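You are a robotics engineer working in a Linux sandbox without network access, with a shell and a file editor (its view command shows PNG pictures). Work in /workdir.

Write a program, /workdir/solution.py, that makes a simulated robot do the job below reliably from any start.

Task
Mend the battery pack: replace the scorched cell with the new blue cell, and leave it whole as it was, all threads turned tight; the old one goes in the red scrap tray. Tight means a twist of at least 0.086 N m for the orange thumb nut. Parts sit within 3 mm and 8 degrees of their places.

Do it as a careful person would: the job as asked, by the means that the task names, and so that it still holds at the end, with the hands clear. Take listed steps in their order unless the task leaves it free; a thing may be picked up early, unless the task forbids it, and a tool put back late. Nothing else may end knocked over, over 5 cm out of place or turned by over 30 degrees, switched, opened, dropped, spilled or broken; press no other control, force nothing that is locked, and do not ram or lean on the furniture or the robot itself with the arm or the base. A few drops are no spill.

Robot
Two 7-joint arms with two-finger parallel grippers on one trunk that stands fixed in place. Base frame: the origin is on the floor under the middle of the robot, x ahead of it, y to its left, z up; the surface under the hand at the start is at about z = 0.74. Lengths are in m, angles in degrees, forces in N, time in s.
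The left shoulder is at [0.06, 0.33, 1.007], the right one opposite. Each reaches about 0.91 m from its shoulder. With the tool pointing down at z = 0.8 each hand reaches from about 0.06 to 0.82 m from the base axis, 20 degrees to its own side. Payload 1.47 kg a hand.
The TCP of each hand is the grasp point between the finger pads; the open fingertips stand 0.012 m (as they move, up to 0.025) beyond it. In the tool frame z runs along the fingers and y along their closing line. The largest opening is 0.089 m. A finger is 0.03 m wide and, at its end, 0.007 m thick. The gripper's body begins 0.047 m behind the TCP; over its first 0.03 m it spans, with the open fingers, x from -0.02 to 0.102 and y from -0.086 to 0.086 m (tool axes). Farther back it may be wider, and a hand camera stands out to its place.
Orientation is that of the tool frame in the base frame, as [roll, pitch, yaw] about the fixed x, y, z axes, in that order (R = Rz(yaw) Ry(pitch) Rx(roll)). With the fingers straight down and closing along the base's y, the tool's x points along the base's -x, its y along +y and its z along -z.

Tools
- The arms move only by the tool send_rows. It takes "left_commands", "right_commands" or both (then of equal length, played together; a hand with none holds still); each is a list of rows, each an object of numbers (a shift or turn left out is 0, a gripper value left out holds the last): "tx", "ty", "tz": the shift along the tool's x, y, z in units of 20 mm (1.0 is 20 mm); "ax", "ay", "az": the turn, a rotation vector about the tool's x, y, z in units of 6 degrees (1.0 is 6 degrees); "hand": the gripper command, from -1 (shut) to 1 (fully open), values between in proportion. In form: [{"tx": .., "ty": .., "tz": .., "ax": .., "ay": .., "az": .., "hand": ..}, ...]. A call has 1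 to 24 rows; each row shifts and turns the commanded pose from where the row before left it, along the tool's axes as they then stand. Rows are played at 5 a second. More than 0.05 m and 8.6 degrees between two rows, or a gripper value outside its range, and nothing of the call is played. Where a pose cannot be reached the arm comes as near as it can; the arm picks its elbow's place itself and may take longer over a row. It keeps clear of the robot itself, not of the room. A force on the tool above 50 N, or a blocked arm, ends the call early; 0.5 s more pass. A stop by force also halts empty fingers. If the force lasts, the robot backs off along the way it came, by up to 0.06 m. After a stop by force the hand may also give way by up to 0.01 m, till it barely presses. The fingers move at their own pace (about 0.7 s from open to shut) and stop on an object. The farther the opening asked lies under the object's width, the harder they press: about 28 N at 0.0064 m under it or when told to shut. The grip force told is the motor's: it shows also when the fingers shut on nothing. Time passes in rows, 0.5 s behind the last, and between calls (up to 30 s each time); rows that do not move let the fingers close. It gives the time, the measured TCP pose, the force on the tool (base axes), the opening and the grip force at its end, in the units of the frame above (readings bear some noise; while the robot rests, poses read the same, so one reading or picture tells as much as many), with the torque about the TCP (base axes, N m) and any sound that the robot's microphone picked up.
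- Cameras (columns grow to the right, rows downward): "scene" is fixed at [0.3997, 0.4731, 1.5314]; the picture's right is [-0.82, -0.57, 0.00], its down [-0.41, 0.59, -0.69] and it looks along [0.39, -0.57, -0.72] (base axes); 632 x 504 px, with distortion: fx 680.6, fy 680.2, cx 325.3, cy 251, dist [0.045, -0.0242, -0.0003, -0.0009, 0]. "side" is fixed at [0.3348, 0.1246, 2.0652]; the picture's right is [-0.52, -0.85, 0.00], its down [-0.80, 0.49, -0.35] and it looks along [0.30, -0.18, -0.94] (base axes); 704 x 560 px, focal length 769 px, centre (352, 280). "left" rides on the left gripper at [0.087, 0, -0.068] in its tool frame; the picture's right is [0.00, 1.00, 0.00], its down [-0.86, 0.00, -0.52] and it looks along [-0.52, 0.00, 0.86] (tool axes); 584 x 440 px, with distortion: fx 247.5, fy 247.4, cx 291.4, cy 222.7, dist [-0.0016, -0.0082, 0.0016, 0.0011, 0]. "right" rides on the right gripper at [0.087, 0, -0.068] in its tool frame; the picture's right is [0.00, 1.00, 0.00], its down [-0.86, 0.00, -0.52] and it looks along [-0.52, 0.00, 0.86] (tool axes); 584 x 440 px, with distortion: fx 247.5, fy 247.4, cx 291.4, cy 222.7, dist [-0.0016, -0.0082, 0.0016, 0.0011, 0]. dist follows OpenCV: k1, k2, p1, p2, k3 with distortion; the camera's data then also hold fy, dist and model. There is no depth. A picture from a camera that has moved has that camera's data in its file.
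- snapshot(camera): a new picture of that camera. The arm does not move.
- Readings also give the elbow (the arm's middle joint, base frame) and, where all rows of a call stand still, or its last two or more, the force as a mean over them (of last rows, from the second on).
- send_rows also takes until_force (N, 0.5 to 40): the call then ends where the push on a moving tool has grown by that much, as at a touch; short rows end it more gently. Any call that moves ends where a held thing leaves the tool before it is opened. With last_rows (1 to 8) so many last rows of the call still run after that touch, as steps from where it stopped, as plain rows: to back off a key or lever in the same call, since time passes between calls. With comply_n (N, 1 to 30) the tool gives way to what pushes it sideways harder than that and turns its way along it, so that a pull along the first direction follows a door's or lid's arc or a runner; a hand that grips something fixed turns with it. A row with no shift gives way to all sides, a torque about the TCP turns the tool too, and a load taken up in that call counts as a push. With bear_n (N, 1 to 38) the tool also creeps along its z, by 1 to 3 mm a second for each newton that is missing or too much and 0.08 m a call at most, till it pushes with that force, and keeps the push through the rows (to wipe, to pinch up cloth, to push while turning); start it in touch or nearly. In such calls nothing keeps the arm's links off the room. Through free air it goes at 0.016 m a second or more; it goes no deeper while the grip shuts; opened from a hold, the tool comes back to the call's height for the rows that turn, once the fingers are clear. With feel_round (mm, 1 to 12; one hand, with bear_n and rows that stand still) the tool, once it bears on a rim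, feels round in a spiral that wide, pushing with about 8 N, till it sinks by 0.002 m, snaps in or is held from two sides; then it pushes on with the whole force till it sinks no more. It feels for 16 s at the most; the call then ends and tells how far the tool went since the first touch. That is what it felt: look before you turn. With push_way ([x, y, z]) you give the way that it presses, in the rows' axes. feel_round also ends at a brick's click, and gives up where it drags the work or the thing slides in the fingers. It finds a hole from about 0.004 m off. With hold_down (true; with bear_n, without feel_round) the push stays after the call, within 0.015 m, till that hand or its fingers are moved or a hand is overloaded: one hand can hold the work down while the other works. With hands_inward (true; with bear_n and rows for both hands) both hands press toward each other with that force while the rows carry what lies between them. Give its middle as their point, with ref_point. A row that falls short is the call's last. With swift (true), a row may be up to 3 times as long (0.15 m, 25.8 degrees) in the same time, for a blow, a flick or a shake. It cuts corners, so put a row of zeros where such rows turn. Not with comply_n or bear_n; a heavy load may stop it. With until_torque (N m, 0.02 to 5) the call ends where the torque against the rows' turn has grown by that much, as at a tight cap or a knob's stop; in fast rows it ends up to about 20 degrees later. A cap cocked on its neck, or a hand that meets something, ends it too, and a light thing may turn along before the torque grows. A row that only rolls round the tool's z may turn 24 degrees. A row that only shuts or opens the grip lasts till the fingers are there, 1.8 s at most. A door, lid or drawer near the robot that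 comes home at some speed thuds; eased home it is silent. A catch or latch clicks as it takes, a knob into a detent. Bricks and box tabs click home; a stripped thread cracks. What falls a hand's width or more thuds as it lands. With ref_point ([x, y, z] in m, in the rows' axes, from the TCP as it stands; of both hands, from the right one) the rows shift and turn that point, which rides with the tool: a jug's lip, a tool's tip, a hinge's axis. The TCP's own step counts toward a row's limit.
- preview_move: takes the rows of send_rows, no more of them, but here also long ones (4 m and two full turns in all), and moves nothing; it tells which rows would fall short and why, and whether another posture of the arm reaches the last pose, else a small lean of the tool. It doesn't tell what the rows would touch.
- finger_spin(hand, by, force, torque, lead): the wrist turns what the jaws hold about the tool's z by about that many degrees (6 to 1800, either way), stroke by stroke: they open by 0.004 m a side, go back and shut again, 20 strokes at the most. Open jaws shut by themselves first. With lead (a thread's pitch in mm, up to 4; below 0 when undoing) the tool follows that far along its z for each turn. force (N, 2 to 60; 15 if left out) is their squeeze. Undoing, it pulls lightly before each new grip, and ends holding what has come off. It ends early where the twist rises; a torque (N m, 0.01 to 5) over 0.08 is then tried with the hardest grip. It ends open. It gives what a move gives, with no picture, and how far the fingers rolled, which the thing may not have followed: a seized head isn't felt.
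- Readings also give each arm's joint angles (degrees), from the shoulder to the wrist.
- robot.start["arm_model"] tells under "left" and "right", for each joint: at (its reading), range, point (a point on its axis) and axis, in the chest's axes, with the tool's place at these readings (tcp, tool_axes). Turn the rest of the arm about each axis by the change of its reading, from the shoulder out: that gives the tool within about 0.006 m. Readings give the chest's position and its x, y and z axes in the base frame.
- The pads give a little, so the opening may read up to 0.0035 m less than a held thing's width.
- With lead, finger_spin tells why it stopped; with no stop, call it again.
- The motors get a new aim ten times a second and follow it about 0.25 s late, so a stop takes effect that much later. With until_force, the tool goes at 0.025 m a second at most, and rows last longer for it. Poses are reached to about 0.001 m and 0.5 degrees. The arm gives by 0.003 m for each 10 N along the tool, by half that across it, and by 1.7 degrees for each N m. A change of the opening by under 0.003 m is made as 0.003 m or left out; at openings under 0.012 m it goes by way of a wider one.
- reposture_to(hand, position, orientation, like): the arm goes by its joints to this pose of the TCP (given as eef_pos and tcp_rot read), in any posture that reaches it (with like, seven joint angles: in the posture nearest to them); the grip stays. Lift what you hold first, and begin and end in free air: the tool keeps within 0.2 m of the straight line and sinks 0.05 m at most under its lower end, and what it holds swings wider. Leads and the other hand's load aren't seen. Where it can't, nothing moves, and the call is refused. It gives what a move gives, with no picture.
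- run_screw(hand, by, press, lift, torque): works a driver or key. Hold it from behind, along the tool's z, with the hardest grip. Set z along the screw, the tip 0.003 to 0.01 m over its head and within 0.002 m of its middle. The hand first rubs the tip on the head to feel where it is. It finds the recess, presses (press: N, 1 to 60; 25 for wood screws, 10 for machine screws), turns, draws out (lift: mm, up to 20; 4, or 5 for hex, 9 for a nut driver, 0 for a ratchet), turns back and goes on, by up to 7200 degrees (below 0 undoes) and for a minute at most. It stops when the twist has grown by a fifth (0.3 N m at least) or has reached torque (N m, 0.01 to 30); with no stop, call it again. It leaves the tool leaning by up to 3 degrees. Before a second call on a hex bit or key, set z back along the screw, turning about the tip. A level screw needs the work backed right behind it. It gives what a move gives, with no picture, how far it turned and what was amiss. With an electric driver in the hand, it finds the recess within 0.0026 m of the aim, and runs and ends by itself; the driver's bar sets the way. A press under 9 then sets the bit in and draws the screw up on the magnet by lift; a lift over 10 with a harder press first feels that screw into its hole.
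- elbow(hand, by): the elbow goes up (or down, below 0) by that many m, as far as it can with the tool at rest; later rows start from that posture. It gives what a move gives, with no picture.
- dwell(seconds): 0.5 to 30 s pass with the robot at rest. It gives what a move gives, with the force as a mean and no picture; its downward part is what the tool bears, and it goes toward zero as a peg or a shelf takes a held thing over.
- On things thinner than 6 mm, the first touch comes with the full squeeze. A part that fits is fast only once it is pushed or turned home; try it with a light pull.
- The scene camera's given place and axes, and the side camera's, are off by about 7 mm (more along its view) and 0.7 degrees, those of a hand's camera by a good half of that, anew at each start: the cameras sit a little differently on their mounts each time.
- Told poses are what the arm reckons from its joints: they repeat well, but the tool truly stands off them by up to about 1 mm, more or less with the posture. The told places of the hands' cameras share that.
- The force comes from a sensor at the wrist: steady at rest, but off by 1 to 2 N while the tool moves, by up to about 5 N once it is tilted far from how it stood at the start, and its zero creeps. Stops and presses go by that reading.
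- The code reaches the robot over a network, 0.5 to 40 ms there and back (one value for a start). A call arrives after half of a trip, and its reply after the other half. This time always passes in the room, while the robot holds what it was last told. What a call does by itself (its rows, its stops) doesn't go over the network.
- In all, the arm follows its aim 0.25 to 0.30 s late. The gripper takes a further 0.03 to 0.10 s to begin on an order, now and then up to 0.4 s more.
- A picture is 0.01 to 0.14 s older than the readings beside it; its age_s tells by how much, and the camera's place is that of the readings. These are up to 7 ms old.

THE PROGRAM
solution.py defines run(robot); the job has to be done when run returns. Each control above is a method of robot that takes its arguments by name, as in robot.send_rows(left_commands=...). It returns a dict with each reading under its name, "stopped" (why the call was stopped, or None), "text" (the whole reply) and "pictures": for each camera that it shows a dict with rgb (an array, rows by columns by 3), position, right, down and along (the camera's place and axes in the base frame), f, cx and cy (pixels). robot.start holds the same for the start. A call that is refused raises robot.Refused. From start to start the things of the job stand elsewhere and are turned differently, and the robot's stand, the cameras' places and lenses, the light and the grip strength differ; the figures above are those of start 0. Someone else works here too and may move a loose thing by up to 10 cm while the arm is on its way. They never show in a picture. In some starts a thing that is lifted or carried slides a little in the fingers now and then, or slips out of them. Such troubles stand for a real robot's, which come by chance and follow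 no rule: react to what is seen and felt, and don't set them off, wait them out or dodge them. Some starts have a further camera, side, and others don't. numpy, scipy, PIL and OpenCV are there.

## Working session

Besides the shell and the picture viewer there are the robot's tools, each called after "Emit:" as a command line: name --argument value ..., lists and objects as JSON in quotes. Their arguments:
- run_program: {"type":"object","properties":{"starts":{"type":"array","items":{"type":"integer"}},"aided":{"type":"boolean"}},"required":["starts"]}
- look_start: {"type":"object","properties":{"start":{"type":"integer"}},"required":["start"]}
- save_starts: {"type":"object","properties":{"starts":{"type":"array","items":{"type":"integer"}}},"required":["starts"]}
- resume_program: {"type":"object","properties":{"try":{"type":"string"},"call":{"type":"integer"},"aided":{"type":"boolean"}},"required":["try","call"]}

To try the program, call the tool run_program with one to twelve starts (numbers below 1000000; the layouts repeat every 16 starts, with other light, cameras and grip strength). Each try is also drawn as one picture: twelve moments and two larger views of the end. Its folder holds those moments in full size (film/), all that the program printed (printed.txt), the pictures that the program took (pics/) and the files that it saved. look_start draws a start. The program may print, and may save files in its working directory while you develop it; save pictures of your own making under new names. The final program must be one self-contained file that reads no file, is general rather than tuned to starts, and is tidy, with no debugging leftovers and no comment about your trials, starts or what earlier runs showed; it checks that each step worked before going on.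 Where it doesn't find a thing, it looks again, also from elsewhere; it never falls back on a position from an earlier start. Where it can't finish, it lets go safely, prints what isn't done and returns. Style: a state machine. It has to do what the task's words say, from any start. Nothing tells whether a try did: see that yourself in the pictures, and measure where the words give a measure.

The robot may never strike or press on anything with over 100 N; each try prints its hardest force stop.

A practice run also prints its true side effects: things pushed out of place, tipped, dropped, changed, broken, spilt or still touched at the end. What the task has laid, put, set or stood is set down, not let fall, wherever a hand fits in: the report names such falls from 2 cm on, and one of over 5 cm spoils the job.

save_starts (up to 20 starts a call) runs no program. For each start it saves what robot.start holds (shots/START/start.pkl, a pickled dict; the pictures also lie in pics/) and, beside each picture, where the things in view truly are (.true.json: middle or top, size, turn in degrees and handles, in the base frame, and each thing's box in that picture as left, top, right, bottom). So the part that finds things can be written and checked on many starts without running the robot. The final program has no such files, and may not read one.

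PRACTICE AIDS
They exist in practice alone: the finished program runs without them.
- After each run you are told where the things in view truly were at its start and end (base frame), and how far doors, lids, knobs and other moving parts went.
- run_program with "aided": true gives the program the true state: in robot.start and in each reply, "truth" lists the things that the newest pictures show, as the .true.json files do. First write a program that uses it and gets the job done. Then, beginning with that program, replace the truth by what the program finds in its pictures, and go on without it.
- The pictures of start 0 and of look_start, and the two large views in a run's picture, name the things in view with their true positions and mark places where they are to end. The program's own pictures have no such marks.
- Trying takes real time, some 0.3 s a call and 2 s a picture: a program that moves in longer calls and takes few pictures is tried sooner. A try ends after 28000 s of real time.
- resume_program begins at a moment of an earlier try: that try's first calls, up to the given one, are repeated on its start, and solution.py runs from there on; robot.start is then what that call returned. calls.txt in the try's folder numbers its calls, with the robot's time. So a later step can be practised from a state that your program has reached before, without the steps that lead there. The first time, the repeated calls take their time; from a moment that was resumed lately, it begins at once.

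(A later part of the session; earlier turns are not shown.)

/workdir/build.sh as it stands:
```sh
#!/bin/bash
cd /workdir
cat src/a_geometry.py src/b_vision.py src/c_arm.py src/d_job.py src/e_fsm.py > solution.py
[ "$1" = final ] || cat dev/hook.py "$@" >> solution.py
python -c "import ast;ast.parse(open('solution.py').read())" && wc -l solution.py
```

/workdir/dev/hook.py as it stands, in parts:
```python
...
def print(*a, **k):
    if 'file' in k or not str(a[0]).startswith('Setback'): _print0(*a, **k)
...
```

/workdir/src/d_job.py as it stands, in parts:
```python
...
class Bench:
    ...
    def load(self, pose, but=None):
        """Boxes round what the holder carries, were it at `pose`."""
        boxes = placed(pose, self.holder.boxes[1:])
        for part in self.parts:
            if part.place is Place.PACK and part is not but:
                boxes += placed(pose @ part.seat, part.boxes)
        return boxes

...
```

```bash
cd /workdir; cat src/e_fsm.py; cat dev/hook.py dev/drop.py tmp/o1.py; cat dev/rec.sh dev/lg.sh
```

```text
# --------------------------------------------------------------------------- state machine

class State(Enum):
    SURVEY = "finding the pack"
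    CALIBRATE = "calibrating the hand cameras"
    UNDO_NUT = "taking the thumb nuts off"
    LIFT_COVER = "lifting the cover off"
    LIFT_BOARD = "lifting the contact board off"
    INSPECT_CELLS = "finding the scorched cell"
    SCRAP_CELL = "putting the scorched cell in the scrap tray"
    FIT_CELL = "fitting the new cell"
    FIT_BOARD = "refitting the contact board"
    FIT_COVER = "refitting the cover"
    FIT_NUT = "putting the thumb nuts back on"
    TIGHTEN_NUT = "tightening the thumb nuts"
    CHECK = "checking the mended pack"
    DONE = "done"
    # These come between the steps above whenever a part is astray.
    EMPTY_HAND = "setting a part down"
    FIND_PART = "looking for a part"
    RIGHT_PART = "standing a part up again"


class Job:
    """Each state has a method of its name; those of the job's steps return the next step."""

    VISITS_PER_STATE = 16
    STROKE = 240.0
    STROKES_PER_THREAD = THREAD_LENGTH / THREAD_PITCH * 360.0 / STROKE
    SNUG, TIGHT, AMPLY_TIGHT = 0.04, 0.092, 0.11    # N m; 0.086 is asked for

    def __init__(self, robot):
        self.robot = robot
        self.bench = Bench(robot)
        self.handler, self.finder = Handler(self.bench), Finder(self.bench)
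        self.views = {}
        self.tight = []

    def run(self):
        step, visits = State.SURVEY, Counter()
        while step is not State.DONE:
            state = self.interruption() or step
            visits[state, step] += 1
            if visits[state, step] > self.VISITS_PER_STATE:
                self.give_up(step)
                return
            try:
                step = getattr(self, state.name.lower())() or step
            except (Setback, self.robot.Refused) as setback:
                print(f"Setback while {state.value}: {setback}.")
        print("The pack is mended and the scorched cell is in the scrap tray.")

    def parts_in(self, place):
        return [part for part in self.bench.parts if part.place is place]

    def interruption(self):
        for place, state in ((Place.HAND, State.EMPTY_HAND), (Place.LOST, State.FIND_PART),
                             (Place.ASKEW, State.RIGHT_PART)):
            if self.parts_in(place):
                return state
        return None

    def give_up(self, step):
        for arm in self.bench.arms:
            try:
                if arm.held is not None:
                    self.handler.park(arm)
                arm.stand_by()
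            except (Setback, self.robot.Refused) as setback:
                print(f"While letting go: {setback}.")
        states = list(State)
        left = states[states.index(step):states.index(State.DONE)]
        print("Not done: " + "; ".join(state.value for state in left) + ".")

    def empty_hand(self):
        self.handler.park(next(arm for arm in self.bench.arms if arm.held is not None))

    def find_part(self):
        self.finder.find(self.parts_in(Place.LOST)[0])

    def right_part(self):
        self.handler.park(self.handler.take_askew(self.parts_in(Place.ASKEW)[0]))

    def survey(self):
        bench = self.bench
        for arm in bench.arms:
            self.views[arm] = [bench.look_from(arm, pose) for pose in bench.stations(arm)[:2]]
        if not bench.spot_in([view for arm in bench.arms[::-1] for view in self.views[arm]], bench.holder):
            bench.search(bench.holder)
        return State.CALIBRATE

    def calibrate(self):
        bench, views = self.bench, []
        for arm in bench.arms[::-1]:
            if not arm.calibrated:
                self.views[arm] += bench.calibrate(arm)
        for arm in bench.arms:
            for view in self.views[arm]:
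                view.mount = arm.mount
                views.append(view)
                bench.bare |= bench.mat_evidence(view) > 0.5
        bench.bare = cv2.morphologyEx(bench.bare.astype(np.uint8), cv2.MORPH_CLOSE, np.ones((3, 3))) > 0
        for thing in (bench.new_cell, bench.scrap):
            if not bench.spot_in(views, thing):
                bench.search(thing)
        return State.UNDO_NUT

    def regrip(self, arm, nut, way):
        """Turn the open hand back to the start of a stroke and grip a nut on its axis; `way` is 1
        to do it up and -1 to undo it. Returns the twist that the sensor reads with no load."""
        ends = np.array([-150.0, -150.0 + self.STROKE]) * arm.sign
        position = self.bench.pose_of(nut)[:3, 3] + (nut.grip_height + 0.7 * THREAD_LENGTH) * UP
        tool = hand_pose(position, way * max(way * ends))
        arm.fingers(nut.opening)
        back = arm.heading(arm.pose) - arm.heading(tool)
        if abs(back) > 8.0:
            arm.roll(back)
        arm.move(tool)
        idle = arm.twist_after(0.0)
        self.handler.grip(arm, nut)
        return idle

    def stroke(self, arm, nut, way):
        self.regrip(arm, nut, way)
        arm.roll(way * self.STROKE, feed=way * self.STROKE / 360.0 * THREAD_PITCH)

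    def careful_stroke(self, arm, nut):
        """Do a nut up in small steps, and stop before the twist turns the whole pack or the pads
        slip far. Returns the twist that the nut has taken three times."""
        idle, twists, turned = self.regrip(arm, nut, 1), [0.0] * 3, 0.0
        while turned < self.STROKE - 10.0:
            step = 3.0 if max(twists[-4:]) > self.SNUG else 10.0
            twists.append(arm.twist_after(step) - idle)
            turned += step
            firm = sorted(twists)[-3]
            if firm >= self.AMPLY_TIGHT or np.sum(np.array(twists) > 0.07) >= 14:
                break
        return firm

    def leave_nut(self, arm, nut):
        """Lift the hand off a nut; returns how far over its seat the nut is seen to stand."""
        arm.fingers(nut.opening)
        arm.move(arm.drawn_in(raised(arm.pose, 0.03)), step=0.012)
        return self.handler.rise_over_seat(self.handler.view_pack(arm), nut)

    def undo_nut(self):
        bench, handler = self.bench, self.handler
        mounted = [nut for nut in bench.nuts if nut.place is Place.PACK]
        if not mounted:
            return State.LIFT_COVER
        nut = mounted[0]
        arm = handler.reach_for(nut)
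        for strokes in range(1, 20):
            self.stroke(arm, nut, -1)
            if strokes > self.STROKES_PER_THREAD + 0.5:
                handler.hold(arm, nut)
                arm.grasp = inverse(hand_pose((nut.grip_height - 0.001) * UP, 0.0))
                if not arm.feel(raised(arm.pose, 0.016), force=3.5, step=0.002):
                    handler.park(arm)
                    return State.UNDO_NUT
                arm.held, nut.place = None, Place.PACK
        self.leave_nut(arm, nut)
        raise Setback("the thumb nut doesn't come off")

    def lift_cover(self):
        if self.bench.cover.place is not Place.PACK:
            return State.LIFT_BOARD
        self.handler.park(self.handler.take(self.bench.cover))
        return State.LIFT_COVER

    def lift_board(self):
        if self.bench.board.place is not Place.PACK:
            return State.INSPECT_CELLS
        self.handler.park(self.handler.take(self.bench.board))
        return State.LIFT_BOARD

    def cell_tops(self):
        """The whiteness of each socket's cell top, seen from over the open pack."""
        bench = self.bench
        arm = bench.nearest_arm(bench.holder.pose)
        view = bench.look_from(arm, hand_pose((*bench.holder.pose[:2, 3], 0.92), -155.0 * arm.sign))
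        if not bench.spot(view, bench.holder):
            bench.search(bench.holder)
            raise Setback("the pack has moved")
        caps = [transform(bench.holder.pose @ frame((x, 0.0, PLATE_TOP)), CELL_CAP) for x in SOCKETS_X]
        if not view.sees(np.vstack(caps)).all():
            raise Setback("the cells aren't all in view")
        return np.array([np.median(view.values(view.image.min(axis=2), cap)) for cap in caps])

    def inspect_cells(self):
        bench, tops = self.bench, self.cell_tops()
        darkest, next_darkest = np.sort(tops)[:2]
        if darkest > 0.65 * next_darkest:
            raise Setback("no cell stands out as scorched")
        bench.old_cell.seat = bench.new_cell.seat = frame((SOCKETS_X[tops.argmin()], 0.0, PLATE_TOP))
        bench.old_cell.place = Place.PACK
        del bench.holder.boxes[1 + tops.argmin()]
        return State.SCRAP_CELL

    def scrap_pose(self, arm, grasp):
        """The tool pose that stands the held cell in the scrap tray, as near its middle as it reaches."""
        choices, tool = [], stance(self.bench.old_cell, grasp) @ inverse(grasp)
        for x, y, heading in product((0.0, -0.03, 0.03), (0.0, -0.018, 0.018), range(-150, 135, 30)):
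            spot = frame(transform(self.bench.scrap.pose, (x, y, TRAY_FLOOR))) @ turn("z", heading * arm.sign)
            cost = max(arm.stretch(spot @ tool), 0.60) + 0.5 * np.hypot(x, y) + 1e-5 * heading
            choices.append((cost, spot @ tool))
        return min(choices, key=lambda choice: choice[0])[1]

    def scrap_cell(self):
        bench, handler, cell = self.bench, self.handler, self.bench.old_cell
        if cell.place is Place.SCRAP:
            return State.FIT_CELL
        arm = handler.take_to(cell, lambda arm, grasp: arm.stretch(self.scrap_pose(arm, grasp)))
        for _ in range(4):
            if handler.close_in(arm, bench.scrap, lambda: raised(self.scrap_pose(arm, arm.grasp), 0.06)):
                handler.set_down(arm, self.scrap_pose(arm, arm.grasp) @ arm.grasp, Place.SCRAP)
                return State.SCRAP_CELL
        raise Setback("the scrap tray can't be made out")

    def fit_cell(self):
        bench, handler, cell = self.bench, self.handler, self.bench.new_cell
        if not cell.fitted:
            handler.let_go(handler.install(cell, mouth=SOCKET_TOP - PLATE_TOP), Place.PACK)
        tops = self.cell_tops()
        if tops.min() < 0.65 * np.median(tops):
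            raise bench.lose(cell, "doesn't show in its socket")
        return State.FIT_BOARD

    def refit(self, part, mouth):
        handler = self.handler
        if not part.fitted:
            arm = handler.install(part, mouth)
            handler.let_go(arm, Place.PACK)
            if handler.rise_over_seat(handler.view_pack(arm), part) > 0.002:
                handler.take(part)
                raise Setback(f"the {part.name} isn't down on its seat")

    def fit_board(self):
        self.refit(self.bench.board, mouth=0.030)
        return State.FIT_COVER

    def fit_cover(self):
        self.refit(self.bench.cover, mouth=0.019)
        return State.FIT_NUT

    def fit_nut(self):
        loose = [nut for nut in self.bench.nuts[::-1] if not nut.fitted]
        if not loose:
            return State.TIGHTEN_NUT
        nut = loose[0]
        arm = self.handler.install(nut, mouth=0.010, lift=THREAD_LENGTH)
        arm.held, nut.place = None, Place.PACK
        for _ in range(int(self.STROKES_PER_THREAD) - 1):
            self.stroke(arm, nut, 1)
        if self.leave_nut(arm, nut) > 0.7 * THREAD_LENGTH:
            raise Setback("the thumb nut hasn't run down its thread")
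        return State.FIT_NUT

    def tighten_nut(self):
        if not all(nut.fitted for nut in self.bench.nuts):
            return State.FIT_NUT
        loose = [nut for nut in self.bench.nuts if nut not in self.tight]
        if not loose:
            return State.CHECK
        nut = loose[0]
        arm = self.handler.reach_for(nut)
        for _ in range(12):
            twist = self.careful_stroke(arm, nut)
            if twist >= self.TIGHT:
                break
        if self.leave_nut(arm, nut) > 0.003 or twist < self.TIGHT:
            raise Setback("the thumb nut doesn't come tight")
        self.tight.append(nut)
        return State.TIGHTEN_NUT

    def check(self):
        """Look the finished work over; whatever is amiss goes back to its step."""
        bench, handler = self.bench, self.handler
        if bench.old_cell.place is not Place.SCRAP:
            self.scrap_cell()
            return State.CHECK
        bench.search(bench.scrap)
        view = bench.active.look()
        if Silhouettes([view], bench.old_cell, []).agreement(bench.old_cell.pose) < 0.0:
            raise bench.lose(bench.old_cell, "doesn't show in the scrap tray")
        bench.search(bench.holder)
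        views = handler.view_pack(bench.active)
        if any(handler.rise_over_seat(views, part) > 0.003 for part in (bench.cover, *bench.nuts)):
            self.tight.clear()
            return State.TIGHTEN_NUT
        for arm in bench.arms:
            arm.stand_by()
        return State.DONE


def run(robot):
    Job(robot).run()


# ===== development hook (not part of the final program) =====
import pickle as _pickle, sys as _sys, time as _time, traceback as _tb
np.set_printoptions(precision=2, suppress=True, linewidth=200)
_TL = []; _LOG = None; _TRUTH = []; _N = [0, 0]; _CTX = []
def _log(*a):
    print(*a, file=_LOG); _LOG.flush()
def _stack():
    f = _sys._getframe(2); out = []
    while f:
        n = f.f_code.co_name
        if not n.startswith(('_', '<')) and n not in ('run', 'play', 'call'): out.append(n)
        if n == 'run': break
        f = f.f_back
    return '/'.join(out[::-1])
class _Proxy:
    def __init__(s, robot): s._r = robot; s.start = robot.start; s.Refused = robot.Refused; s._last = robot.start
    def __getattr__(s, name):
        def call(**k):
            r = getattr(s._r, name)(**k); _N[0] += 1
            if 'truth' in r and r['truth']: _TRUTH[:] = r['truth']
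            if name == 'snapshot':
                if SAVE:
                    side = k['camera']; arm = [a for a in _JOB.bench.arms if a.side == side][0]
                    d = dict(r); d['tag'] = _stack(); d['state'] = {a: b for a, b in s._last.items() if a not in ('pictures', 'truth')}
                    d['mount'] = arm.mount; d['grasp'] = arm.grasp if arm.held else None; d['held'] = arm.held.name if arm.held else None
                    d['things'] = [(t.name, t.place.name, t.pose, t.seat) for t in [_JOB.bench.holder, _JOB.bench.scrap] + _JOB.bench.parts]
                    _pickle.dump(d, open('snap%03d_%s.pkl' % (_N[1], d['tag'].split('/')[0]), 'wb'))
                _TL.append((_N[0], s._last['time'], [(t['name'], t['centre'], t['yaw'], t['tilt']) for t in r.get('truth', []) if 'foot_top_z' in t and 'shirt' not in t['name'] and 'leaflet' not in t['name']])); _pickle.dump(_TL, open('truth.pkl', 'wb'))
                _log('#%d SNAP %d %s' % (_N[0], _N[1], _stack())); _N[1] += 1
                for arm in _JOB.bench.arms:
                    if arm.held is not None and _TRUTH: _log('   HELD', arm.held.name, _true(arm.held, arm.pose @ arm.grasp, arm.pose))
            elif 'left_eef_pos' in r:
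                s._last = r; h = 'left' if 'left_commands' in k or k.get('hand') == 'left' else 'right'
                o = {a: b for a, b in k.items() if 'commands' not in a}
                err = ''
                if _CTX: err = 'err %s' % ((np.array(r[h + '_eef_pos']) - _CTX.pop()[:3, 3]) * 1e3); _CTX.clear()
                ex = ' '.join(l[:70] for l in r['text'].split('\n') if not l.startswith(('left', 'right', 'chest', 'time')) or 'sound' in l)
                _log('#%d t%.0f %s %s n%d %s %s %s F%s Mz%s w%s g%s %s %s %s' % (_N[0], r['time'], h[0], _stack(), len(k.get(h + '_commands', [])), r[h + '_eef_pos'], r[h + '_tcp_rot'], err, r[h + '_contact_force'], r[h + '_moment'][2], r[h + '_gripper_width'], r[h + '_grip_force'], o or '', ex, 'q=' + ','.join('%d' % q for q in r[h + '_joint angles'])) + ' ey=%.2f' % r[h + '_elbow'][1])
            return r
        return call
def _true(thing, pose, tool=None):
    key = {'new cell': 'blue cell'}.get(thing.name, thing.name)
    c = [t for t in _TRUTH if key in t['name'] and 'foot_top_z' in t]
    if not c: return ''
    mid = transform(pose, (0, 0, thing.height / 2 if thing.name != 'cell holder' else 0.0555))
    t = min(c, key=lambda t: np.linalg.norm(np.array(t['centre']) - mid))
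    if tool is not None: return 'true-believed (tool axes) %s tilt %s yaw %.1f' % ((t['centre'] - mid) @ tool[:3, :3] * 1e3, t['tilt'], 0 if thing.round else (yaw_of(pose) - t['yaw'] + 90) % 180 - 90)
    return 'TRUE-ERR %s yaw %.1f tilt %s' % ((mid - t['centre']) * 1e3, 0 if thing.round else (yaw_of(pose) - t['yaw'] + 90) % 180 - 90, t['tilt'])
def _wrap(cls, name, after=None, before=None):
    f = getattr(cls, name)
    def _w(*a, **k):
        b = before(*a, **k) if before else None
        r = f(*a, **k)
        if after: after(r, b, *a, **k)
        return r
    setattr(cls, name, _w)
_wrap(Arm, 'rows_to', before=lambda s, goal, step: _CTX.append(goal))
_wrap(Bench, 'fit_standing', after=lambda r, b, s, views, thing, *a, **k: _log('   fit', thing.name, len(views), 'sup %.2f vis %.2f' % (r.support, r.visible), np.round(r.pose[:3, 3] * 1e3, 1), 'yaw %.1f' % yaw_of(r.pose), _true(thing, r.pose)))
_wrap(Bench, 'check_grasp', before=lambda s, arm, view: arm.grasp.copy(), after=lambda r, b, s, arm, view: _log('   grasp', arm.held.name, 'change', (arm.grasp - b)[:3, 3] * 1e3, Rotation.from_matrix(arm.grasp[:3, :3] @ b[:3, :3].T).as_rotvec(degrees=True), 'now', arm.grasp[:3, 3] * 1e3, _true(arm.held, view.tool @ arm.grasp)))
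_wrap(Bench, 'seated_at', after=lambda r, b, s, views, part: _log('   seated', part.name, None if r is None else ((r - s.holder.pose @ part.seat)[:3, 3] * 1e3, _true(part, r))))
def _ax(pose): return 'x%s z%s' % (pose[:3, 0], pose[:3, 2])
def _tr(part, pose):
    key = {'new cell': 'blue cell'}.get(part.name, part.name)
    c = [t for t in _TRUTH if key in t['name'] and 'foot_top_z' in t]
    if not c: return 'no truth'
    mid = transform(pose, (0, 0, part.height / 2)); t = min(c, key=lambda t: np.linalg.norm(np.array(t['centre']) - mid))
    return 'mid %s err %s tilt %.0f true tilt %s' % (np.round(mid * 1e3), (mid - t['centre']) * 1e3, tilt_of(pose), t['tilt'])
_wrap(Finder, 'candidates', after=lambda r, b, s, views, part, radius: [_log('   cand', part.name, _tr(part, p)) for p in r])
_wrap(Finder, 'measure', after=lambda r, b, s, views, part, rough: _log('   FOUND', part.name, None if r is None else (s.place_of(part, r).name, _tr(part, r), _ax(r))))
_wrap(Handler, 'choose_righting_grip', after=lambda r, b, s, thing: _log('   RGRIP', thing.name, r[0].side, 'cost %.2f span %.3f top %s pitch %.0f heading %.0f' % (r[1].cost, r[1].span, r[1].top, np.degrees(np.arctan2(r[1].tool[2, 0], -r[1].tool[2, 2])), r[0].heading(r[1].tool)), 'in thing', transform(inverse(thing.pose), r[1].tool[:3, 3]) * 1e3))
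_fit0 = fit
def fit(*a, **k):
    r = _fit0(*a, **k)
    if 'pivot' in k or k.get('calibrate') or 'seated_at' in _stack():
        d = inverse(a[0][0].tool) @ r.pose; d0 = inverse(a[0][0].tool) @ a[2]
        _log('      f sup %.2f vis %.2f' % (r.support, r.visible), (d - d0)[:3, 3] * 1e3, Rotation.from_matrix(d[:3, :3] @ d0[:3, :3].T).as_rotvec(degrees=True), 'mount %s' % (r.mount[:3, 3] * 1e3) if k.get('calibrate') else '')
    return r
_si = Setback.__init__
def _init(s, *a): _si(s, *a); _log('!!!! SETBACK', *a)
Setback.__init__ = _init
SAVE = True
_print0 = print
def print(*a, **k):
    if 'file' in k or not str(a[0]).startswith('Setback'): _print0(*a, **k)
def run(robot):
    global _LOG, _JOB
    _LOG = open('log.txt', 'w')
    _JOB = Job(_Proxy(robot))
    try: _JOB.run()
    except Exception:
        _log(_tb.format_exc()); print(_tb.format_exc()[-900:])
    print('calls', _N)

# ===== deliberate drops, to practise the recovery =====
_DROPPED = Counter(); _move0 = Arm.move; _DR = None
DROP = {'thumb nut': 1, 'cover': 1, 'contact board': 1, 'new cell': 1, 'scorched cell': 1}
PITCHES = (0, 0, 30, 60); WHEN = None
def _move(self, goal, step=0.035):
    global _DR
    if _DR is None: _DR = np.random.default_rng(int(abs(self.robot.start['left_eef_pos'][0]) * 1e4) + int(_time.time()) % 1000)
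    t = self.held; st = _stack()
    if t is not None and st.endswith('travel') and 'right_part' not in st and _DROPPED[t] < DROP.get(t.name, 0) and apart(self.pose, goal) > 0.03 and (WHEN is None or any(w in st for w in WHEN)):
        _DROPPED[t] += 1; f = _DR.uniform(0.0, 1.0); p = _DR.choice(PITCHES)
        mid = frame(self.pose[:3, 3] * (1 - f) + goal[:3, 3] * f, self.pose[:3, :3]) @ turn('y', p)
        mid = at_height(mid, max(mid[2, 3], self.carry_height(mid)))
        if not self.reaches(mid): mid = self.drawn_in(mid)
        _log('>>>> DROP', t.name, 'f %.2f pitch %d' % (f, p))
        rows = self.rows_to(mid, step); self.play(rows[:-1] or [{'tx': 0.0}]); rows[-1]['hand'] = 2 * (self.span + 0.01) / MAX_OPENING - 1
        self.play(rows[-1:] + [{'tx': 0.0}]); self.fingers(0.0)
    return _move0(self, goal, step)
Arm.move = _move
LIFT_DROP = {}; _LD = Counter(); _feel0 = Arm.feel
def _feel(self, goal, force, step=0.004):
    global _DR
    if _DR is None: _DR = np.random.default_rng(int(abs(self.robot.start['left_eef_pos'][0]) * 1e4) + int(_time.time()) % 1000)
    t = self.held; st = _stack()
    if t is not None and st.endswith('take/lift') and goal[2, 3] - self.pose[2, 3] > 0.025 and _LD[t] < LIFT_DROP.get(t.name, 0):
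        _LD[t] += 1; H = goal[2, 3] - self.pose[2, 3]; f = _DR.uniform(0.9, 1.0) if t.name == "contact board" else _DR.uniform(0.45, 1.0)
        _feel0(self, raised(self.pose, f * H), force, step)
        free = f * H > 0.032 if t.name == 'contact board' else True
        mid = self.pose @ frame((_DR.uniform(-0.003, 0.003), _DR.uniform(-0.002, 0.002), 0)) @ turn('y', _DR.uniform(-4, 4)) if free else self.pose
        _log('>>>> DROP at lift', t.name, 'h %.0f' % (f * H * 1e3))
        self.play(self.rows_to(mid, step) + [{'tx': 0.0}]); self.fingers(self.span + 0.008); self.fingers(0.0)
    return _feel0(self, goal, force, step)
Arm.feel = _feel
DROP = {'new cell': 1}; PITCHES = (0, 30); LIFT_DROP = {'cover': 2, 'contact board': 1, 'scorched cell': 2}; Job.VISITS_PER_STATE = 8
#!/bin/bash
for r in /workdir/runs/$1*; do echo "== $(basename $r)"; grep -E "DROP|FOUND|RGRIP|SETBACK|Error|File" $r/log.txt | head -${2:-40} | sed -E "s/ +/ /g; s/['()]//g; s/ x\[.*//; s/ in thing.*//; s/!!!! SETBACK/!!/" | cut -c1-150; done
#!/bin/bash
# lg.sh run from-pattern nlines
awk -v p="$2" '$0~p{f=1} f' /workdir/runs/$1*/log.txt | grep -v "${4:-^      f}" | head -${3:-40} | sed -E 's#(fit_board|fit_cell|fit_cover|fit_nut|undo_nut|scrap_cell|lift_cover|lift_board|tighten_nut)/##; s/ +/ /g; s/stopped in row ([0-9]+) \([a-z ]*\): /STOP\1 /' | cut -c1-${W:-220}
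```

```bash
cd /workdir; cp -r src tmp/src_ctx6; echo "DROP = {'new cell': 1, 'thumb nut': 1}; PITCHES = (0, 0, 30); LIFT_DROP = {'cover': 1}; Job.VISITS_PER_STATE = 10" > tmp/o1.py; ./build.sh dev/drop.py tmp/o1.py; du -sh runs; df -h . | tail -1
```

```text
2020 solution.py
6.1G	runs
/dev/vda        252G  7.7G   74G  10% /
```

Emit:
run_program --starts '[28,29,31]' --aided true

```text
start 28: the program ran to its end; ended at 715 s after 383 calls; force stops 0; side effects: none; picture: runs/032_start28/film.png
truly, at the start (base frame, m): cell holder middle [0.576, -0.088, 0.795], turned -93.0 degrees; blue cell middle [0.501, 0.074, 0.776], turned -37.0 degrees; pack cover middle [0.576, -0.088, 0.796], turned -93.0 degrees; orange thumb nut middle [0.579, -0.021, 0.846], turned -93.0 degrees; orange thumb nut middle [0.573, -0.155, 0.846], turned -93.0 degrees; red scrap tray top [0.649, -0.269, 0.744], turned -93.0 degrees; red scrap tray middle [0.649, -0.269, 0.752], turned -93.0 degrees; pack parts tray middle [0.602, 0.146, 0.748], turned -89.0 degrees
truly, at the end (base frame, m): cell holder middle [0.576, -0.087, 0.795], turned -93.0 degrees; blue cell middle [0.501, 0.074, 0.776], turned -37.0 degrees; pack cover middle [0.576, -0.087, 0.796], turned -93.0 degrees; orange thumb nut middle [0.432, 0.02, 0.749], turned -2.0 degrees; orange thumb nut middle [0.573, -0.154, 0.846], turned -93.0 degrees; red scrap tray top [0.649, -0.269, 0.744], turned -93.0 degrees; yellow plug middle [0.426, 0.584, 0.746], turned -90.0 degrees; yellow patch lead middle [0.32, 0.608, 0.742]; yellow plug middle [0.426, 0.632, 0.746], turned -90.0 degrees
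Not done: taking the thumb nuts off; lifting the cover off; lifting the contact board off; finding the scorched cell; putting the scorched cell in the scrap tray; fitting the new cell; refitting the contact board; refitting the cover; putting the thumb nuts back on; tightening the thumb nuts; checking the mended pack.
calls [383, 103]

start 29: the program ran to its end; ended at 617 s after 382 calls; force stops 0; side effects: bp cell3 is still touched; picture: runs/032_start29/film.png
truly, at the start (base frame, m): cell holder middle [0.543, 0.06, 0.795], turned -116.0 degrees; blue cell middle [0.499, 0.368, 0.776], turned 131.0 degrees; pack cover middle [0.543, 0.06, 0.796], turned -116.0 degrees; orange thumb nut middle [0.572, 0.12, 0.846], turned -116.0 degrees; orange thumb nut middle [0.514, -0.001, 0.846], turned -116.0 degrees; red scrap tray top [0.631, -0.138, 0.744], turned -73.0 degrees; red scrap tray middle [0.631, -0.138, 0.752], turned -73.0 degrees; orange workshop t-shirt middle [0.609, -0.439, 0.776], its own corners (two of the hem, then the upper outer ends) [[0.613, -0.358, 0.742], [0.632, -0.434, 0.741], [0.511, -0.455, 0.741], [0.682, -0.378, 0.743]], the middle of its top edge [0.557, -0.529, 0.742], 17% lying open; battery pack leaflet middle [0.828, -0.046, 0.873], turned -91.0 degrees
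truly, at the end (base frame, m): cell holder middle [0.544, 0.06, 0.795], turned -115.0 degrees; blue cell middle [0.563, 0.102, 0.788], turned -115.0 degrees; blue cell middle [0.553, 0.081, 0.788], turned -115.0 degrees; blue cell middle [0.544, 0.06, 0.788], turned -115.0 degrees; blue cell middle [0.397, 0.205, 0.772], turned -57.0 degrees; blue cell middle [0.524, 0.018, 0.788], turned -115.0 degrees; contact board middle [0.385, 0.063, 0.745], turned -155.0 degrees; pack cover middle [0.384, 0.24, 0.78], turned -155.0 degrees; orange thumb nut middle [0.371, 0.099, 0.749], turned 136.0 degrees; orange thumb nut middle [0.449, -0.02, 0.75], turned 110.0 degrees; scorched cell middle [0.63, -0.137, 0.776], turned -30.0 degrees; red scrap tray top [0.631, -0.138, 0.744], turned -73.0 degrees; pack parts tray middle [0.605, 0.324, 0.748], turned -86.0 degrees; red scrap tray middle [0.631, -0.138, 0.752], turned -73.0 degrees; orange workshop t-shirt middle [0.609, -0.439, 0.776], its own corners (two of the hem, then the upper outer ends) [[0.613, -0.358, 0.742], [0.632, -0.434, 0.741], [0.511, -0.455, 0.741], [0.682, -0.378, 0.743]], the middle of its top edge [0.557, -0.529, 0.742], 17% lying open
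While letting go: there is no room on the table for the new cell.
Not done: fitting the new cell; refitting the contact board; refitting the cover; putting the thumb nuts back on; tightening the thumb nuts; checking the mended pack.
calls [382, 77]

start 31: the program ran to its end; ended at 704 s after 389 calls; force stops 0; side effects: none; picture: runs/032_start31/film.png
truly, at the start (base frame, m): cell holder middle [0.573, -0.066, 0.795], turned -75.0 degrees; blue cell middle [0.669, 0.06, 0.776], turned -38.0 degrees; pack cover middle [0.573, -0.066, 0.796], turned -75.0 degrees; orange thumb nut middle [0.555, -0.001, 0.846], turned -75.0 degrees; orange thumb nut middle [0.591, -0.131, 0.846], turned -75.0 degrees; red scrap tray top [0.711, -0.279, 0.744], turned 58.0 degrees; pack parts tray middle [0.704, 0.16, 0.748], turned -90.0 degrees
truly, at the end (base frame, m): cell holder middle [0.572, -0.065, 0.795], turned -75.0 degrees; blue cell middle [0.669, 0.06, 0.776], turned -38.0 degrees; pack cover middle [0.572, -0.065, 0.796], turned -75.0 degrees; orange thumb nut middle [0.39, -0.086, 0.749], turned 175.0 degrees; orange thumb nut middle [0.59, -0.13, 0.846], turned -75.0 degrees; red scrap tray top [0.711, -0.279, 0.744], turned 58.0 degrees
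Not done: taking the thumb nuts off; lifting the cover off; lifting the contact board off; finding the scorched cell; putting the scorched cell in the scrap tray; fitting the new cell; refitting the contact board; refitting the cover; putting the thumb nuts back on; tightening the thumb nuts; checking the mended pack.
calls [389, 110]
```

```bash
cd /workdir; dev/rec.sh 032 30
```

```text
== 032_start28
>>>> DROP thumb nut f 0.11 pitch 30
!! the thumb nut slipped out of the fingers
 FOUND thumb nut ASKEW, mid [530. -45. 749.] err [-0.72 0.8 0.43] tilt 180 true tilt 90,
 RGRIP thumb nut right cost 1.67 span 0.018 top [ 0.36 0.93 -0. ] pitch 75 heading -6
!! the thumb nut cant be got between the fingers
!! the right hand didnt get where it was sent
 FOUND thumb nut ASKEW, mid [531. -46. 749.] err [ 0.44 0.09 -0.02] tilt 90 true tilt 90,
 RGRIP thumb nut left cost 1.66 span 0.018 top [ 0.32 0.95 -0. ] pitch 45 heading -37
 FOUND thumb nut ASKEW, mid [432. 20. 749.] err [ 0.12 0.03 -0.06] tilt 90 true tilt 90,
 RGRIP thumb nut right cost 0.49 span 0.018 top [0. 0. 1.] pitch 75 heading 89
!! the thumb nut cant be got between the fingers
 FOUND thumb nut ASKEW, mid [432. 20. 749.] err [ 0.23 -0.07 -0.03] tilt 90 true tilt 90,
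 RGRIP thumb nut right cost 0.46 span 0.018 top [-0. -0. 1.] pitch 75 heading 90
!! the thumb nut cant be got between the fingers
 FOUND thumb nut ASKEW, mid [432. 20. 749.] err [ 0.07 0.17 -0.03] tilt 90 true tilt 90,
 RGRIP thumb nut right cost 0.47 span 0.018 top [ 0. -0. 1.] pitch 75 heading 90
!! the thumb nut cant be got between the fingers
 FOUND thumb nut ASKEW, mid [432. 20. 749.] err [ 0.39 0.12 -0.05] tilt 90 true tilt 90,
 RGRIP thumb nut right cost 0.47 span 0.018 top [0. 0. 1.] pitch 75 heading 90
!! the thumb nut cant be got between the fingers
 FOUND thumb nut ASKEW, mid [432. 20. 749.] err [ 0.27 -0.12 -0.03] tilt 90 true tilt 90,
 RGRIP thumb nut right cost 0.44 span 0.018 top [-0. 0. 1.] pitch 75 heading 91
!! the thumb nut cant be got between the fingers
 FOUND thumb nut ASKEW, mid [432. 20. 749.] err [ 0.29 0.15 -0.02] tilt 90 true tilt 90,
 RGRIP thumb nut right cost 0.46 span 0.018 top [0. 0. 1.] pitch 75 heading 91
!! the thumb nut cant be got between the fingers
 FOUND thumb nut ASKEW, mid [432. 20. 749.] err [ 0.36 0.29 -0.03] tilt 90 true tilt 90,
 RGRIP thumb nut right cost 0.49 span 0.018 top [0. 0. 1.] pitch 75 heading 89
!! the thumb nut cant be got between the fingers
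== 032_start29
>>>> DROP thumb nut f 0.95 pitch 0
!! the thumb nut slipped out of the fingers
 FOUND thumb nut TABLE, mid [401. 154. 750.] err [-0.11 0.6 0.37] tilt 2 true tilt 0,
>>>> DROP thumb nut f 0.67 pitch 0
!! the thumb nut slipped out of the fingers
 FOUND thumb nut TABLE, mid [448. -20. 750.] err [-0.91 0.21 0.12] tilt 10 true tilt 0,
>>>> DROP at lift cover h 91
!! the cover slipped out of the fingers
 FOUND cover ASKEW, mid [544. 62. 807.] err [-0.19 0.03 -0.94] tilt 6 true tilt 6,
 RGRIP cover left cost 0.04 span 0.039 top [0. 0. 1.] pitch 0 heading -117
>>>> DROP new cell f 0.47 pitch 30
!! the new cell slipped out of the fingers
 FOUND new cell ASKEW, mid [396. 205. 749.] err [-0.75 -0.22 0.21] tilt 90 true tilt 90,
 RGRIP new cell left cost 1.62 span 0.064 top [ 0.03 -1. 0. ] pitch -15 heading -57
!! there is no room on the table for the new cell
!! there is no room on the table for the new cell
!! there is no room on the table for the new cell
!! there is no room on the table for the new cell
!! there is no room on the table for the new cell
!! there is no room on the table for the new cell
!! there is no room on the table for the new cell
!! there is no room on the table for the new cell
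!! there is no room on the table for the new cell
!! there is no room on the table for the new cell
!! there is no room on the table for the new cell
!! there is no room on the table for the new cell
== 032_start31
>>>> DROP thumb nut f 0.42 pitch 30
!! the thumb nut slipped out of the fingers
 FOUND thumb nut ASKEW, mid [390. -86. 749.] err [ 0.29 0.3 -0.03] tilt 90 true tilt 90,
 RGRIP thumb nut left cost 0.47 span 0.018 top [0. 0. 1.] pitch 75 heading -96
!! the thumb nut cant be got between the fingers
 FOUND thumb nut ASKEW, mid [390. -86. 749.] err [ 0.29 0.34 -0.02] tilt 90 true tilt 90,
 RGRIP thumb nut left cost 0.45 span 0.018 top [0. 0. 1.] pitch 75 heading -96
!! the thumb nut cant be got between the fingers
 FOUND thumb nut ASKEW, mid [390. -86. 749.] err [ 0.3 0.36 -0.02] tilt 90 true tilt 90,
 RGRIP thumb nut left cost 0.47 span 0.018 top [0. 0. 1.] pitch 75 heading -95
!! the thumb nut cant be got between the fingers
 FOUND thumb nut ASKEW, mid [390. -86. 749.] err [ 0.18 0.39 -0.01] tilt 90 true tilt 90,
 RGRIP thumb nut left cost 0.47 span 0.018 top [-0. 0. 1.] pitch 75 heading -97
!! the thumb nut cant be got between the fingers
 FOUND thumb nut ASKEW, mid [390. -86. 749.] err [ 0.34 0.32 -0.02] tilt 90 true tilt 90,
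 RGRIP thumb nut left cost 0.44 span 0.018 top [0. 0. 1.] pitch 75 heading -96
!! the thumb nut cant be got between the fingers
 FOUND thumb nut ASKEW, mid [390. -86. 749.] err [ 0.12 0.38 -0.03] tilt 90 true tilt 90,
 RGRIP thumb nut left cost 0.44 span 0.018 top [0. 0. 1.] pitch 75 heading -97
!! the thumb nut cant be got between the fingers
 FOUND thumb nut ASKEW, mid [390. -86. 749.] err [ 0.27 0.42 -0.01] tilt 90 true tilt 90,
 RGRIP thumb nut left cost 0.48 span 0.018 top [0. 0. 1.] pitch 75 heading -97
!! the thumb nut cant be got between the fingers
 FOUND thumb nut ASKEW, mid [390. -86. 749.] err [ 0.41 0.33 -0.01] tilt 90 true tilt 90,
 RGRIP thumb nut left cost 0.44 span 0.018 top [-0. 0. 1.] pitch 75 heading -95
!! the thumb nut cant be got between the fingers
 FOUND thumb nut ASKEW, mid [390. -86. 749.] err [ 0.28 0.17 -0.02] tilt 90 true tilt 90,
 RGRIP thumb nut left cost 0.47 span 0.018 top [0. 0. 1.] pitch 75 heading -96
!! the thumb nut cant be got between the fingers
 FOUND thumb nut ASKEW, mid [390. -86. 749.] err [ 0.33 0.29 -0.02] tilt 90 true tilt 90,
```

```bash
cd /workdir; W=260 dev/lg.sh 032_start31 RGRIP 16; echo; W=260 dev/lg.sh 032_start28 RGRIP 14
```

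```text
 RGRIP thumb nut left cost 0.47 span 0.018 top [0. 0. 1.] pitch 75 heading -96 in thing [-9.66 12.5 30.32]
#134 t219 r right_part/take_askew/use/stand_by/rise_to/move n4 [0.349, -0.0541, 0.9799] [179.8, 0.0, 147.0] err [ 0.2 -0.2 -0.1] F[0.1, -0.4, -0.1] Mz0.0 w0.0888 g0.1 q=28,-14,13,129,3,64,-106 ey=-0.33
#135 t220 r right_part/take_askew/use/stand_by n0 [0.3297, -0.3307, 1.0603] [179.8, 0.1, 149.8] F[-0.2, -0.5, 0.1] Mz0.0 w0.0888 g0.0 {'hand': 'right', 'position': [0.33, -0.33, 1.06], 'orientation': [180.0, 0.0, 150.0], 'like': [0.0, -35.0, 0.0, 135.0, 0.0, 8
#136 t225 l right_part/take_askew/travel/move n18 [0.3927, -0.0655, 1.0019] [-178.5, -75.2, -97.9] err [ 0.19 -0. 1.9 ] F[0.1, 0.5, 1.0] Mz0.0 w0.0888 g0.0 q=22,-1,6,135,95,63,-133 ey=0.31
#137 t226 l right_part/take_askew/fingers n1 [0.3927, -0.0653, 1.0019] [-178.4, -75.2, -97.9] F[0.1, 0.5, 0.9] Mz0.0 w0.0296 g0.0 q=21,-1,6,135,95,63,-133 ey=0.31
#138 t228 l right_part/take_askew/move n10 [0.3919, -0.0656, 0.796] [179.6, -75.0, -95.7] err [-0.61 -0.1 -0.44] F[0.1, 0.3, 0.5] Mz-0.01 w0.0296 g0.0 q=21,31,6,130,104,66,-162 ey=0.25
#139 SNAP 28 right_part/take_askew/look
#140 t230 l right_part/take_askew/descend/move n2 [0.3923, -0.0654, 0.7881] [179.6, -75.0, -95.6] err [-0.21 0.1 -0.34] F[0.2, 0.4, 0.9] Mz-0.02 w0.0296 g0.0 q=21,32,6,130,104,66,-163 ey=0.25
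#141 t231 l right_part/take_askew/descend/feel n7 [0.3928, -0.0653, 0.7729] [179.7, -74.9, -96.2] err [0.29 0.2 8.13] F[0.2, 0.3, 0.6] Mz-0.02 w0.0296 g0.0 {'until_force': 4.0} STOP6 the force on the tool changed by as much q=21,35,6,128,104,66,-164 ey=0.25
#142 t232 l right_part/take_askew/descend/move n4 [0.3917, -0.0653, 0.797] [179.7, -75.0, -96.2] err [-0.81 0.2 0.56] F[0.1, 0.4, 0.5] Mz-0.01 w0.0296 g0.1 q=21,31,6,130,103,66,-162 ey=0.25
!!!! SETBACK the thumb nut can't be got between the fingers
#143 t235 l find_part/find/rough_poses/look_round/use/stand_by/rise_to/move n9 [0.3909, -0.0642, 0.9799] [179.8, -75.0, -96.2] err [-0.8 1.1 -0.1] F[0.2, 0.4, 0.6] Mz-0.02 w0.0296 g0.1 q=20,1,8,136,96,63,-136 ey=0.30
#144 t238 l find_part/find/rough_poses/look_round/use/stand_by n0 [0.3297, 0.3301, 1.0601] [-179.7, 0.0, -150.2] F[0.3, -0.1, 0.6] Mz0.0 w0.0296 g0.0 {'hand': 'left', 'position': [0.33, 0.33, 1.06], 'orientation': [180.0, 0.0, -150.0], 'like': [0.0, -35.0, 0.0
#145 t240 r find_part/find/rough_poses/look_round/look_from/travel/move n12 [0.3436, -0.0636, 0.9989] [-179.9, -0.1, 159.5] err [-0.26 0.82 -1.1 ] F[-0.2, -0.3, 0.1] Mz0.0 w0.0888 g0.1 q=17,-18,22,128,7,68,-122 ey=-0.32
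#146 SNAP 29 find_part/find/rough_poses/look_round/look_from/look
#147 t244 r find_part/find/rough_poses/look_round/look_from/travel/move n13 [0.4086, -0.0348, 1.0008] [-179.9, 0.1, 69.6] err [0.43 0.22 0.8 ] F[-0.1, -0.4, -0.6] Mz0.0 w0.0888 g0.0 q=8,-4,31,115,2,68,-31 ey=-0.30

 RGRIP thumb nut right cost 1.67 span 0.018 top [ 0.36 0.93 -0. ] pitch 75 heading -6 in thing [ 6.28 16.19 -6.33]
#134 t219 r right_part/take_askew/rise_to/move n5 [0.4873, -0.0175, 0.9996] [179.8, 0.0, 146.9] err [ 0.1 0. -0.4] F[0.0, -0.1, -0.3] Mz-0.01 w0.0888 g0.2 q=1,12,39,99,-8,71,-104 ey=-0.29
#135 t225 r right_part/take_askew/travel/move n24 [0.5093, -0.0387, 0.9988] [179.7, -62.1, 20.4] err [-3.72 4.57 -1.2 ] F[-0.8, -0.6, -1.0] Mz0.05 w0.0888 g0.1 q=-46,-29,84,127,158,2,-125 ey=-0.19
#136 t226 r right_part/take_askew/travel/move n6 [0.5134, -0.043, 0.9995] [-179.6, -74.8, -6.6] F[-1.4, -0.6, -1.1] Mz0.09 w0.0888 g0.2 q=-58,-65,94,114,167,-15,-94 ey=-0.07
#137 t228 r right_part/take_askew/fingers n1 [0.5135, -0.0432, 0.9995] [-179.6, -74.8, -6.6] F[-1.5, -0.8, -1.1] Mz0.12 w0.0295 g0.0 q=-58,-65,94,114,167,-15,-94 ey=-0.07
#138 t230 r right_part/take_askew/move n10 [0.5132, -0.0436, 0.7974] [179.5, -75.3, -5.8] err [ 0.18 -0.33 -0.27] F[-1.3, -1.2, -0.7] Mz0.18 w0.0295 g0.0 q=-61,-95,111,109,176,-11,-70 ey=-0.05
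#139 SNAP 28 right_part/take_askew/look
#140 t231 r right_part/take_askew/descend/move n2 [0.5133, -0.0434, 0.7895] [-179.8, -74.8, -6.5] err [ 0.28 -0.13 -0.17] F[-1.4, -1.1, -1.2] Mz0.19 w0.0295 g0.0 q=-62,-95,112,108,176,-11,-69 ey=-0.05
#141 t233 r right_part/take_askew/descend/feel n7 [0.514, -0.0406, 0.7892] [-175.8, -75.5, -10.2] err [ 0.98 2.67 23.43] F[-1.5, -0.8, -1.3] Mz0.14 w0.0295 g0.0 {'until_force': 4.0} the right forearm leant on something, up to 56 N hardest press of base, trunk 
#142 t234 r right_part/take_askew/descend/move n2 [0.513, -0.0449, 0.7958] [179.2, -74.9, -5.9] err [-0.02 -1.63 -1.87] F[-1.6, -1.0, -1.6] Mz0.17 w0.0295 g0.1 the right forearm leant on something, up to 12 N hardest press of base, trunk or arm so far: 55 N st
!!!! SETBACK the thumb nut can't be got between the fingers
#143 t236 r find_part/find/rough_poses/look_round/rise_to/move n10 [0.5132, -0.0446, 1.0004] [179.2, -74.9, -5.9] err [0.2 0.3 0.4] F[-1.5, -1.0, -1.1] Mz0.16 w0.0295 g0.0 hardest press of base, trunk or arm so far: 55 N stops so far: 1 q=-58,-61,101,118,138,-
#144 t239 r find_part/find/rough_poses/look_round/look_from/travel/move n24 [0.5086, -0.0664, 0.9998] [-179.8, -38.9, -60.9] err [ 3.64 21.91 -0.2 ] F[-0.9, -1.2, -0.2] Mz0.13 w0.0295 g0.1 hardest press of base, trunk or arm so far: 55 N stops so far: 1 q=-124
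#145 t240 r find_part/find/rough_poses/look_round/look_from/travel/move n1 [0.5085, -0.0664, 1.0] [-179.8, -39.0, -60.9] F[-1.0, -1.1, -0.4] Mz0.13 w0.0295 g0.0 hardest press of base, trunk or arm so far: 55 N stops so far: 1 q=-124,-60,142,34,172,-94,-85 ey=-
```

```bash
cd /workdir; for r in runs/0*_start*; do if [ -f $r/log.txt ] && ! grep -q ">>>> DROP" $r/log.txt; then n=$(grep -c "^#" $r/log.txt); s=$(grep -B1 "slipped out" $r/log.txt | grep "^#" | awk '{print $1,$4}' | tr '\n' ';'); echo "$(basename $r) $n $s"; fi; done | awk '$2>100' | column -c 200 | cut -c1-220; python - <<'E'
import pickle
d=pickle.load(open('/workdir/shots/0/start.pkl','rb'))
m=d['arm_model']['left']
for k,v in m.items(): print(k,v)
E
```

```text
at [39.11, -17.06, -14.62, 119.19, -4.28, 77.33, -153.86]
range [[-175.0, 175.0], [-116.0, 118.0], [-175.0, 175.0], [-3.0, 181.0], [-175.0, 175.0], [-95.0, 178.0], [-175.0, 175.0]]
point [[0.06, 0.33, 0.0], [0.06, 0.33, 0.0], [-0.0067, 0.3842, 0.2801], [0.0393, 0.3639, 0.295], [0.3573, 0.2149, 0.2956], [0.3573, 0.2149, 0.2956], [0.4257, 0.1814, 0.1987]]
axis [[0.0, 0.0, -1.0], [0.6308, 0.776, 0.0], [0.2277, -0.1851, -0.956], [0.4231, 0.9031, -0.0741], [-0.8767, 0.4287, 0.2183], [0.439, 0.8985, -0.0013], [-0.0004, 0.0016, 1.0]]
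slides [False, False, False, False, False, False, False]
tcp [0.4257, 0.1812, 0.0489]
tool_axes [[-1.0, -0.0017, -0.0004], [-0.0017, 1.0, -0.0016], [0.0004, -0.0016, -1.0]]bash: column: command not found
```

```bash
cd /workdir; for r in runs/0*_start*; do if [ -f $r/log.txt ] && ! grep -q ">>>> DROP" $r/log.txt; then n=$(grep -c "^#" $r/log.txt); s=$(grep -B1 "slipped out" $r/log.txt | grep "^#" | awk '{print $1,$4}' | tr '\n' ';'); echo "$(basename $r) $n $s"; fi; done | awk '$2>100' | tr '\n' '|' | cut -c1-4000; echo; ls runs/032_start31/ | head -20; ls runs/032_start31/film | head -20
```

```text
015_start7 477 |016_start2 563 |016_start3 286 |016_start6 520 #354 fit_board/install/close_in/travel/move;#438 fit_board/install/close_in/search/travel/move;|016_start7 566 |020_start11 880 |020_start13 125 |020_start3 702 #573 fit_cover/install/close_in/search/travel/move;|020_start6 871 #870 fit_cover/install/close_in/search/travel/move;|020_start7 314 |020_start9 799 |021_start11 628 |021_start13 705 |025_start14 614 |025_start15 558 |025_start16 432 |025_start19 552 |026_start16 298 #214 lift_cover/lift_off/take/feel;|026_start17 625 |026_start18 856 |026_start20 530 #214 lift_cover/lift_off/take/feel;|026_start21 647 #319 fit_board/refit/install/close_in/travel/move;|026_start22 637 |026_start23 627 |026_start24 312 #215 lift_cover/lift_off/take/feel;|029_start16 638 |029_start20 641 |029_start24 642 |029_start25 646 |029_start26 633 |029_start27 656 |030_start28 283 |

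calls.txt
film
film.png
log.txt
pics
printed.txt
snap000_survey.pkl
snap001_survey.pkl
snap002_survey.pkl
snap003_survey.pkl
snap004_calibrate.pkl
snap005_calibrate.pkl
snap006_calibrate.pkl
snap007_calibrate.pkl
snap008_calibrate.pkl
snap009_calibrate.pkl
snap010_calibrate.pkl
snap011_calibrate.pkl
snap012_calibrate.pkl
snap013_calibrate.pkl
00_0s.png
01_24s.png
02_49s.png
03_97s.png
04_123s.png
05_158s.png
06_198s.png
07_258s.png
08_327s.png
09_464s.png
10_574s.png
11_704s.png
```

```bash
cd /workdir; grep -E "descend/feel|look$" runs/032_start31/log.txt | grep right_part | cut -c1-60 | head -24; python - <<'E'
import cv2,numpy as np,glob
fs=sorted(glob.glob('/workdir/runs/032_start31/film/*.png'))[6:12]
ims=[cv2.imread(f) for f in fs]; print(ims[0].shape)
ims=[cv2.resize(i,(560,int(560*i.shape[0]/i.shape[1]))) for i in ims]
cv2.imwrite('/workdir/tmp/m.png',np.vstack([np.hstack(ims[:3]),np.hstack(ims[3:])]))
E
```

```text
#139 SNAP 28 right_part/take_askew/look
#141 t231 l right_part/take_askew/descend/feel n7 [0.3928, -
#166 SNAP 37 right_part/take_askew/look
#168 t283 l right_part/take_askew/descend/feel n7 [0.3924, -
#193 SNAP 46 right_part/take_askew/look
#195 t334 l right_part/take_askew/descend/feel n7 [0.3916, -
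#221 SNAP 55 right_part/take_askew/look
#223 t386 l right_part/take_askew/descend/feel n7 [0.3932, -
#248 SNAP 64 right_part/take_askew/look
#250 t436 l right_part/take_askew/descend/feel n7 [0.393, -0
#275 SNAP 73 right_part/take_askew/look
#277 t488 l right_part/take_askew/descend/feel n7 [0.3928, -
#302 SNAP 82 right_part/take_askew/look
#304 t539 l right_part/take_askew/descend/feel n7 [0.3935, -
#330 SNAP 91 right_part/take_askew/look
#332 t593 l right_part/take_askew/descend/feel n7 [0.3924, -
#357 SNAP 100 right_part/take_askew/look
#359 t646 l right_part/take_askew/descend/feel n7 [0.3924, -
#384 SNAP 109 right_part/take_askew/look
#386 t698 l right_part/take_askew/descend/feel n7 [0.392, -0
(400, 640, 3)
```

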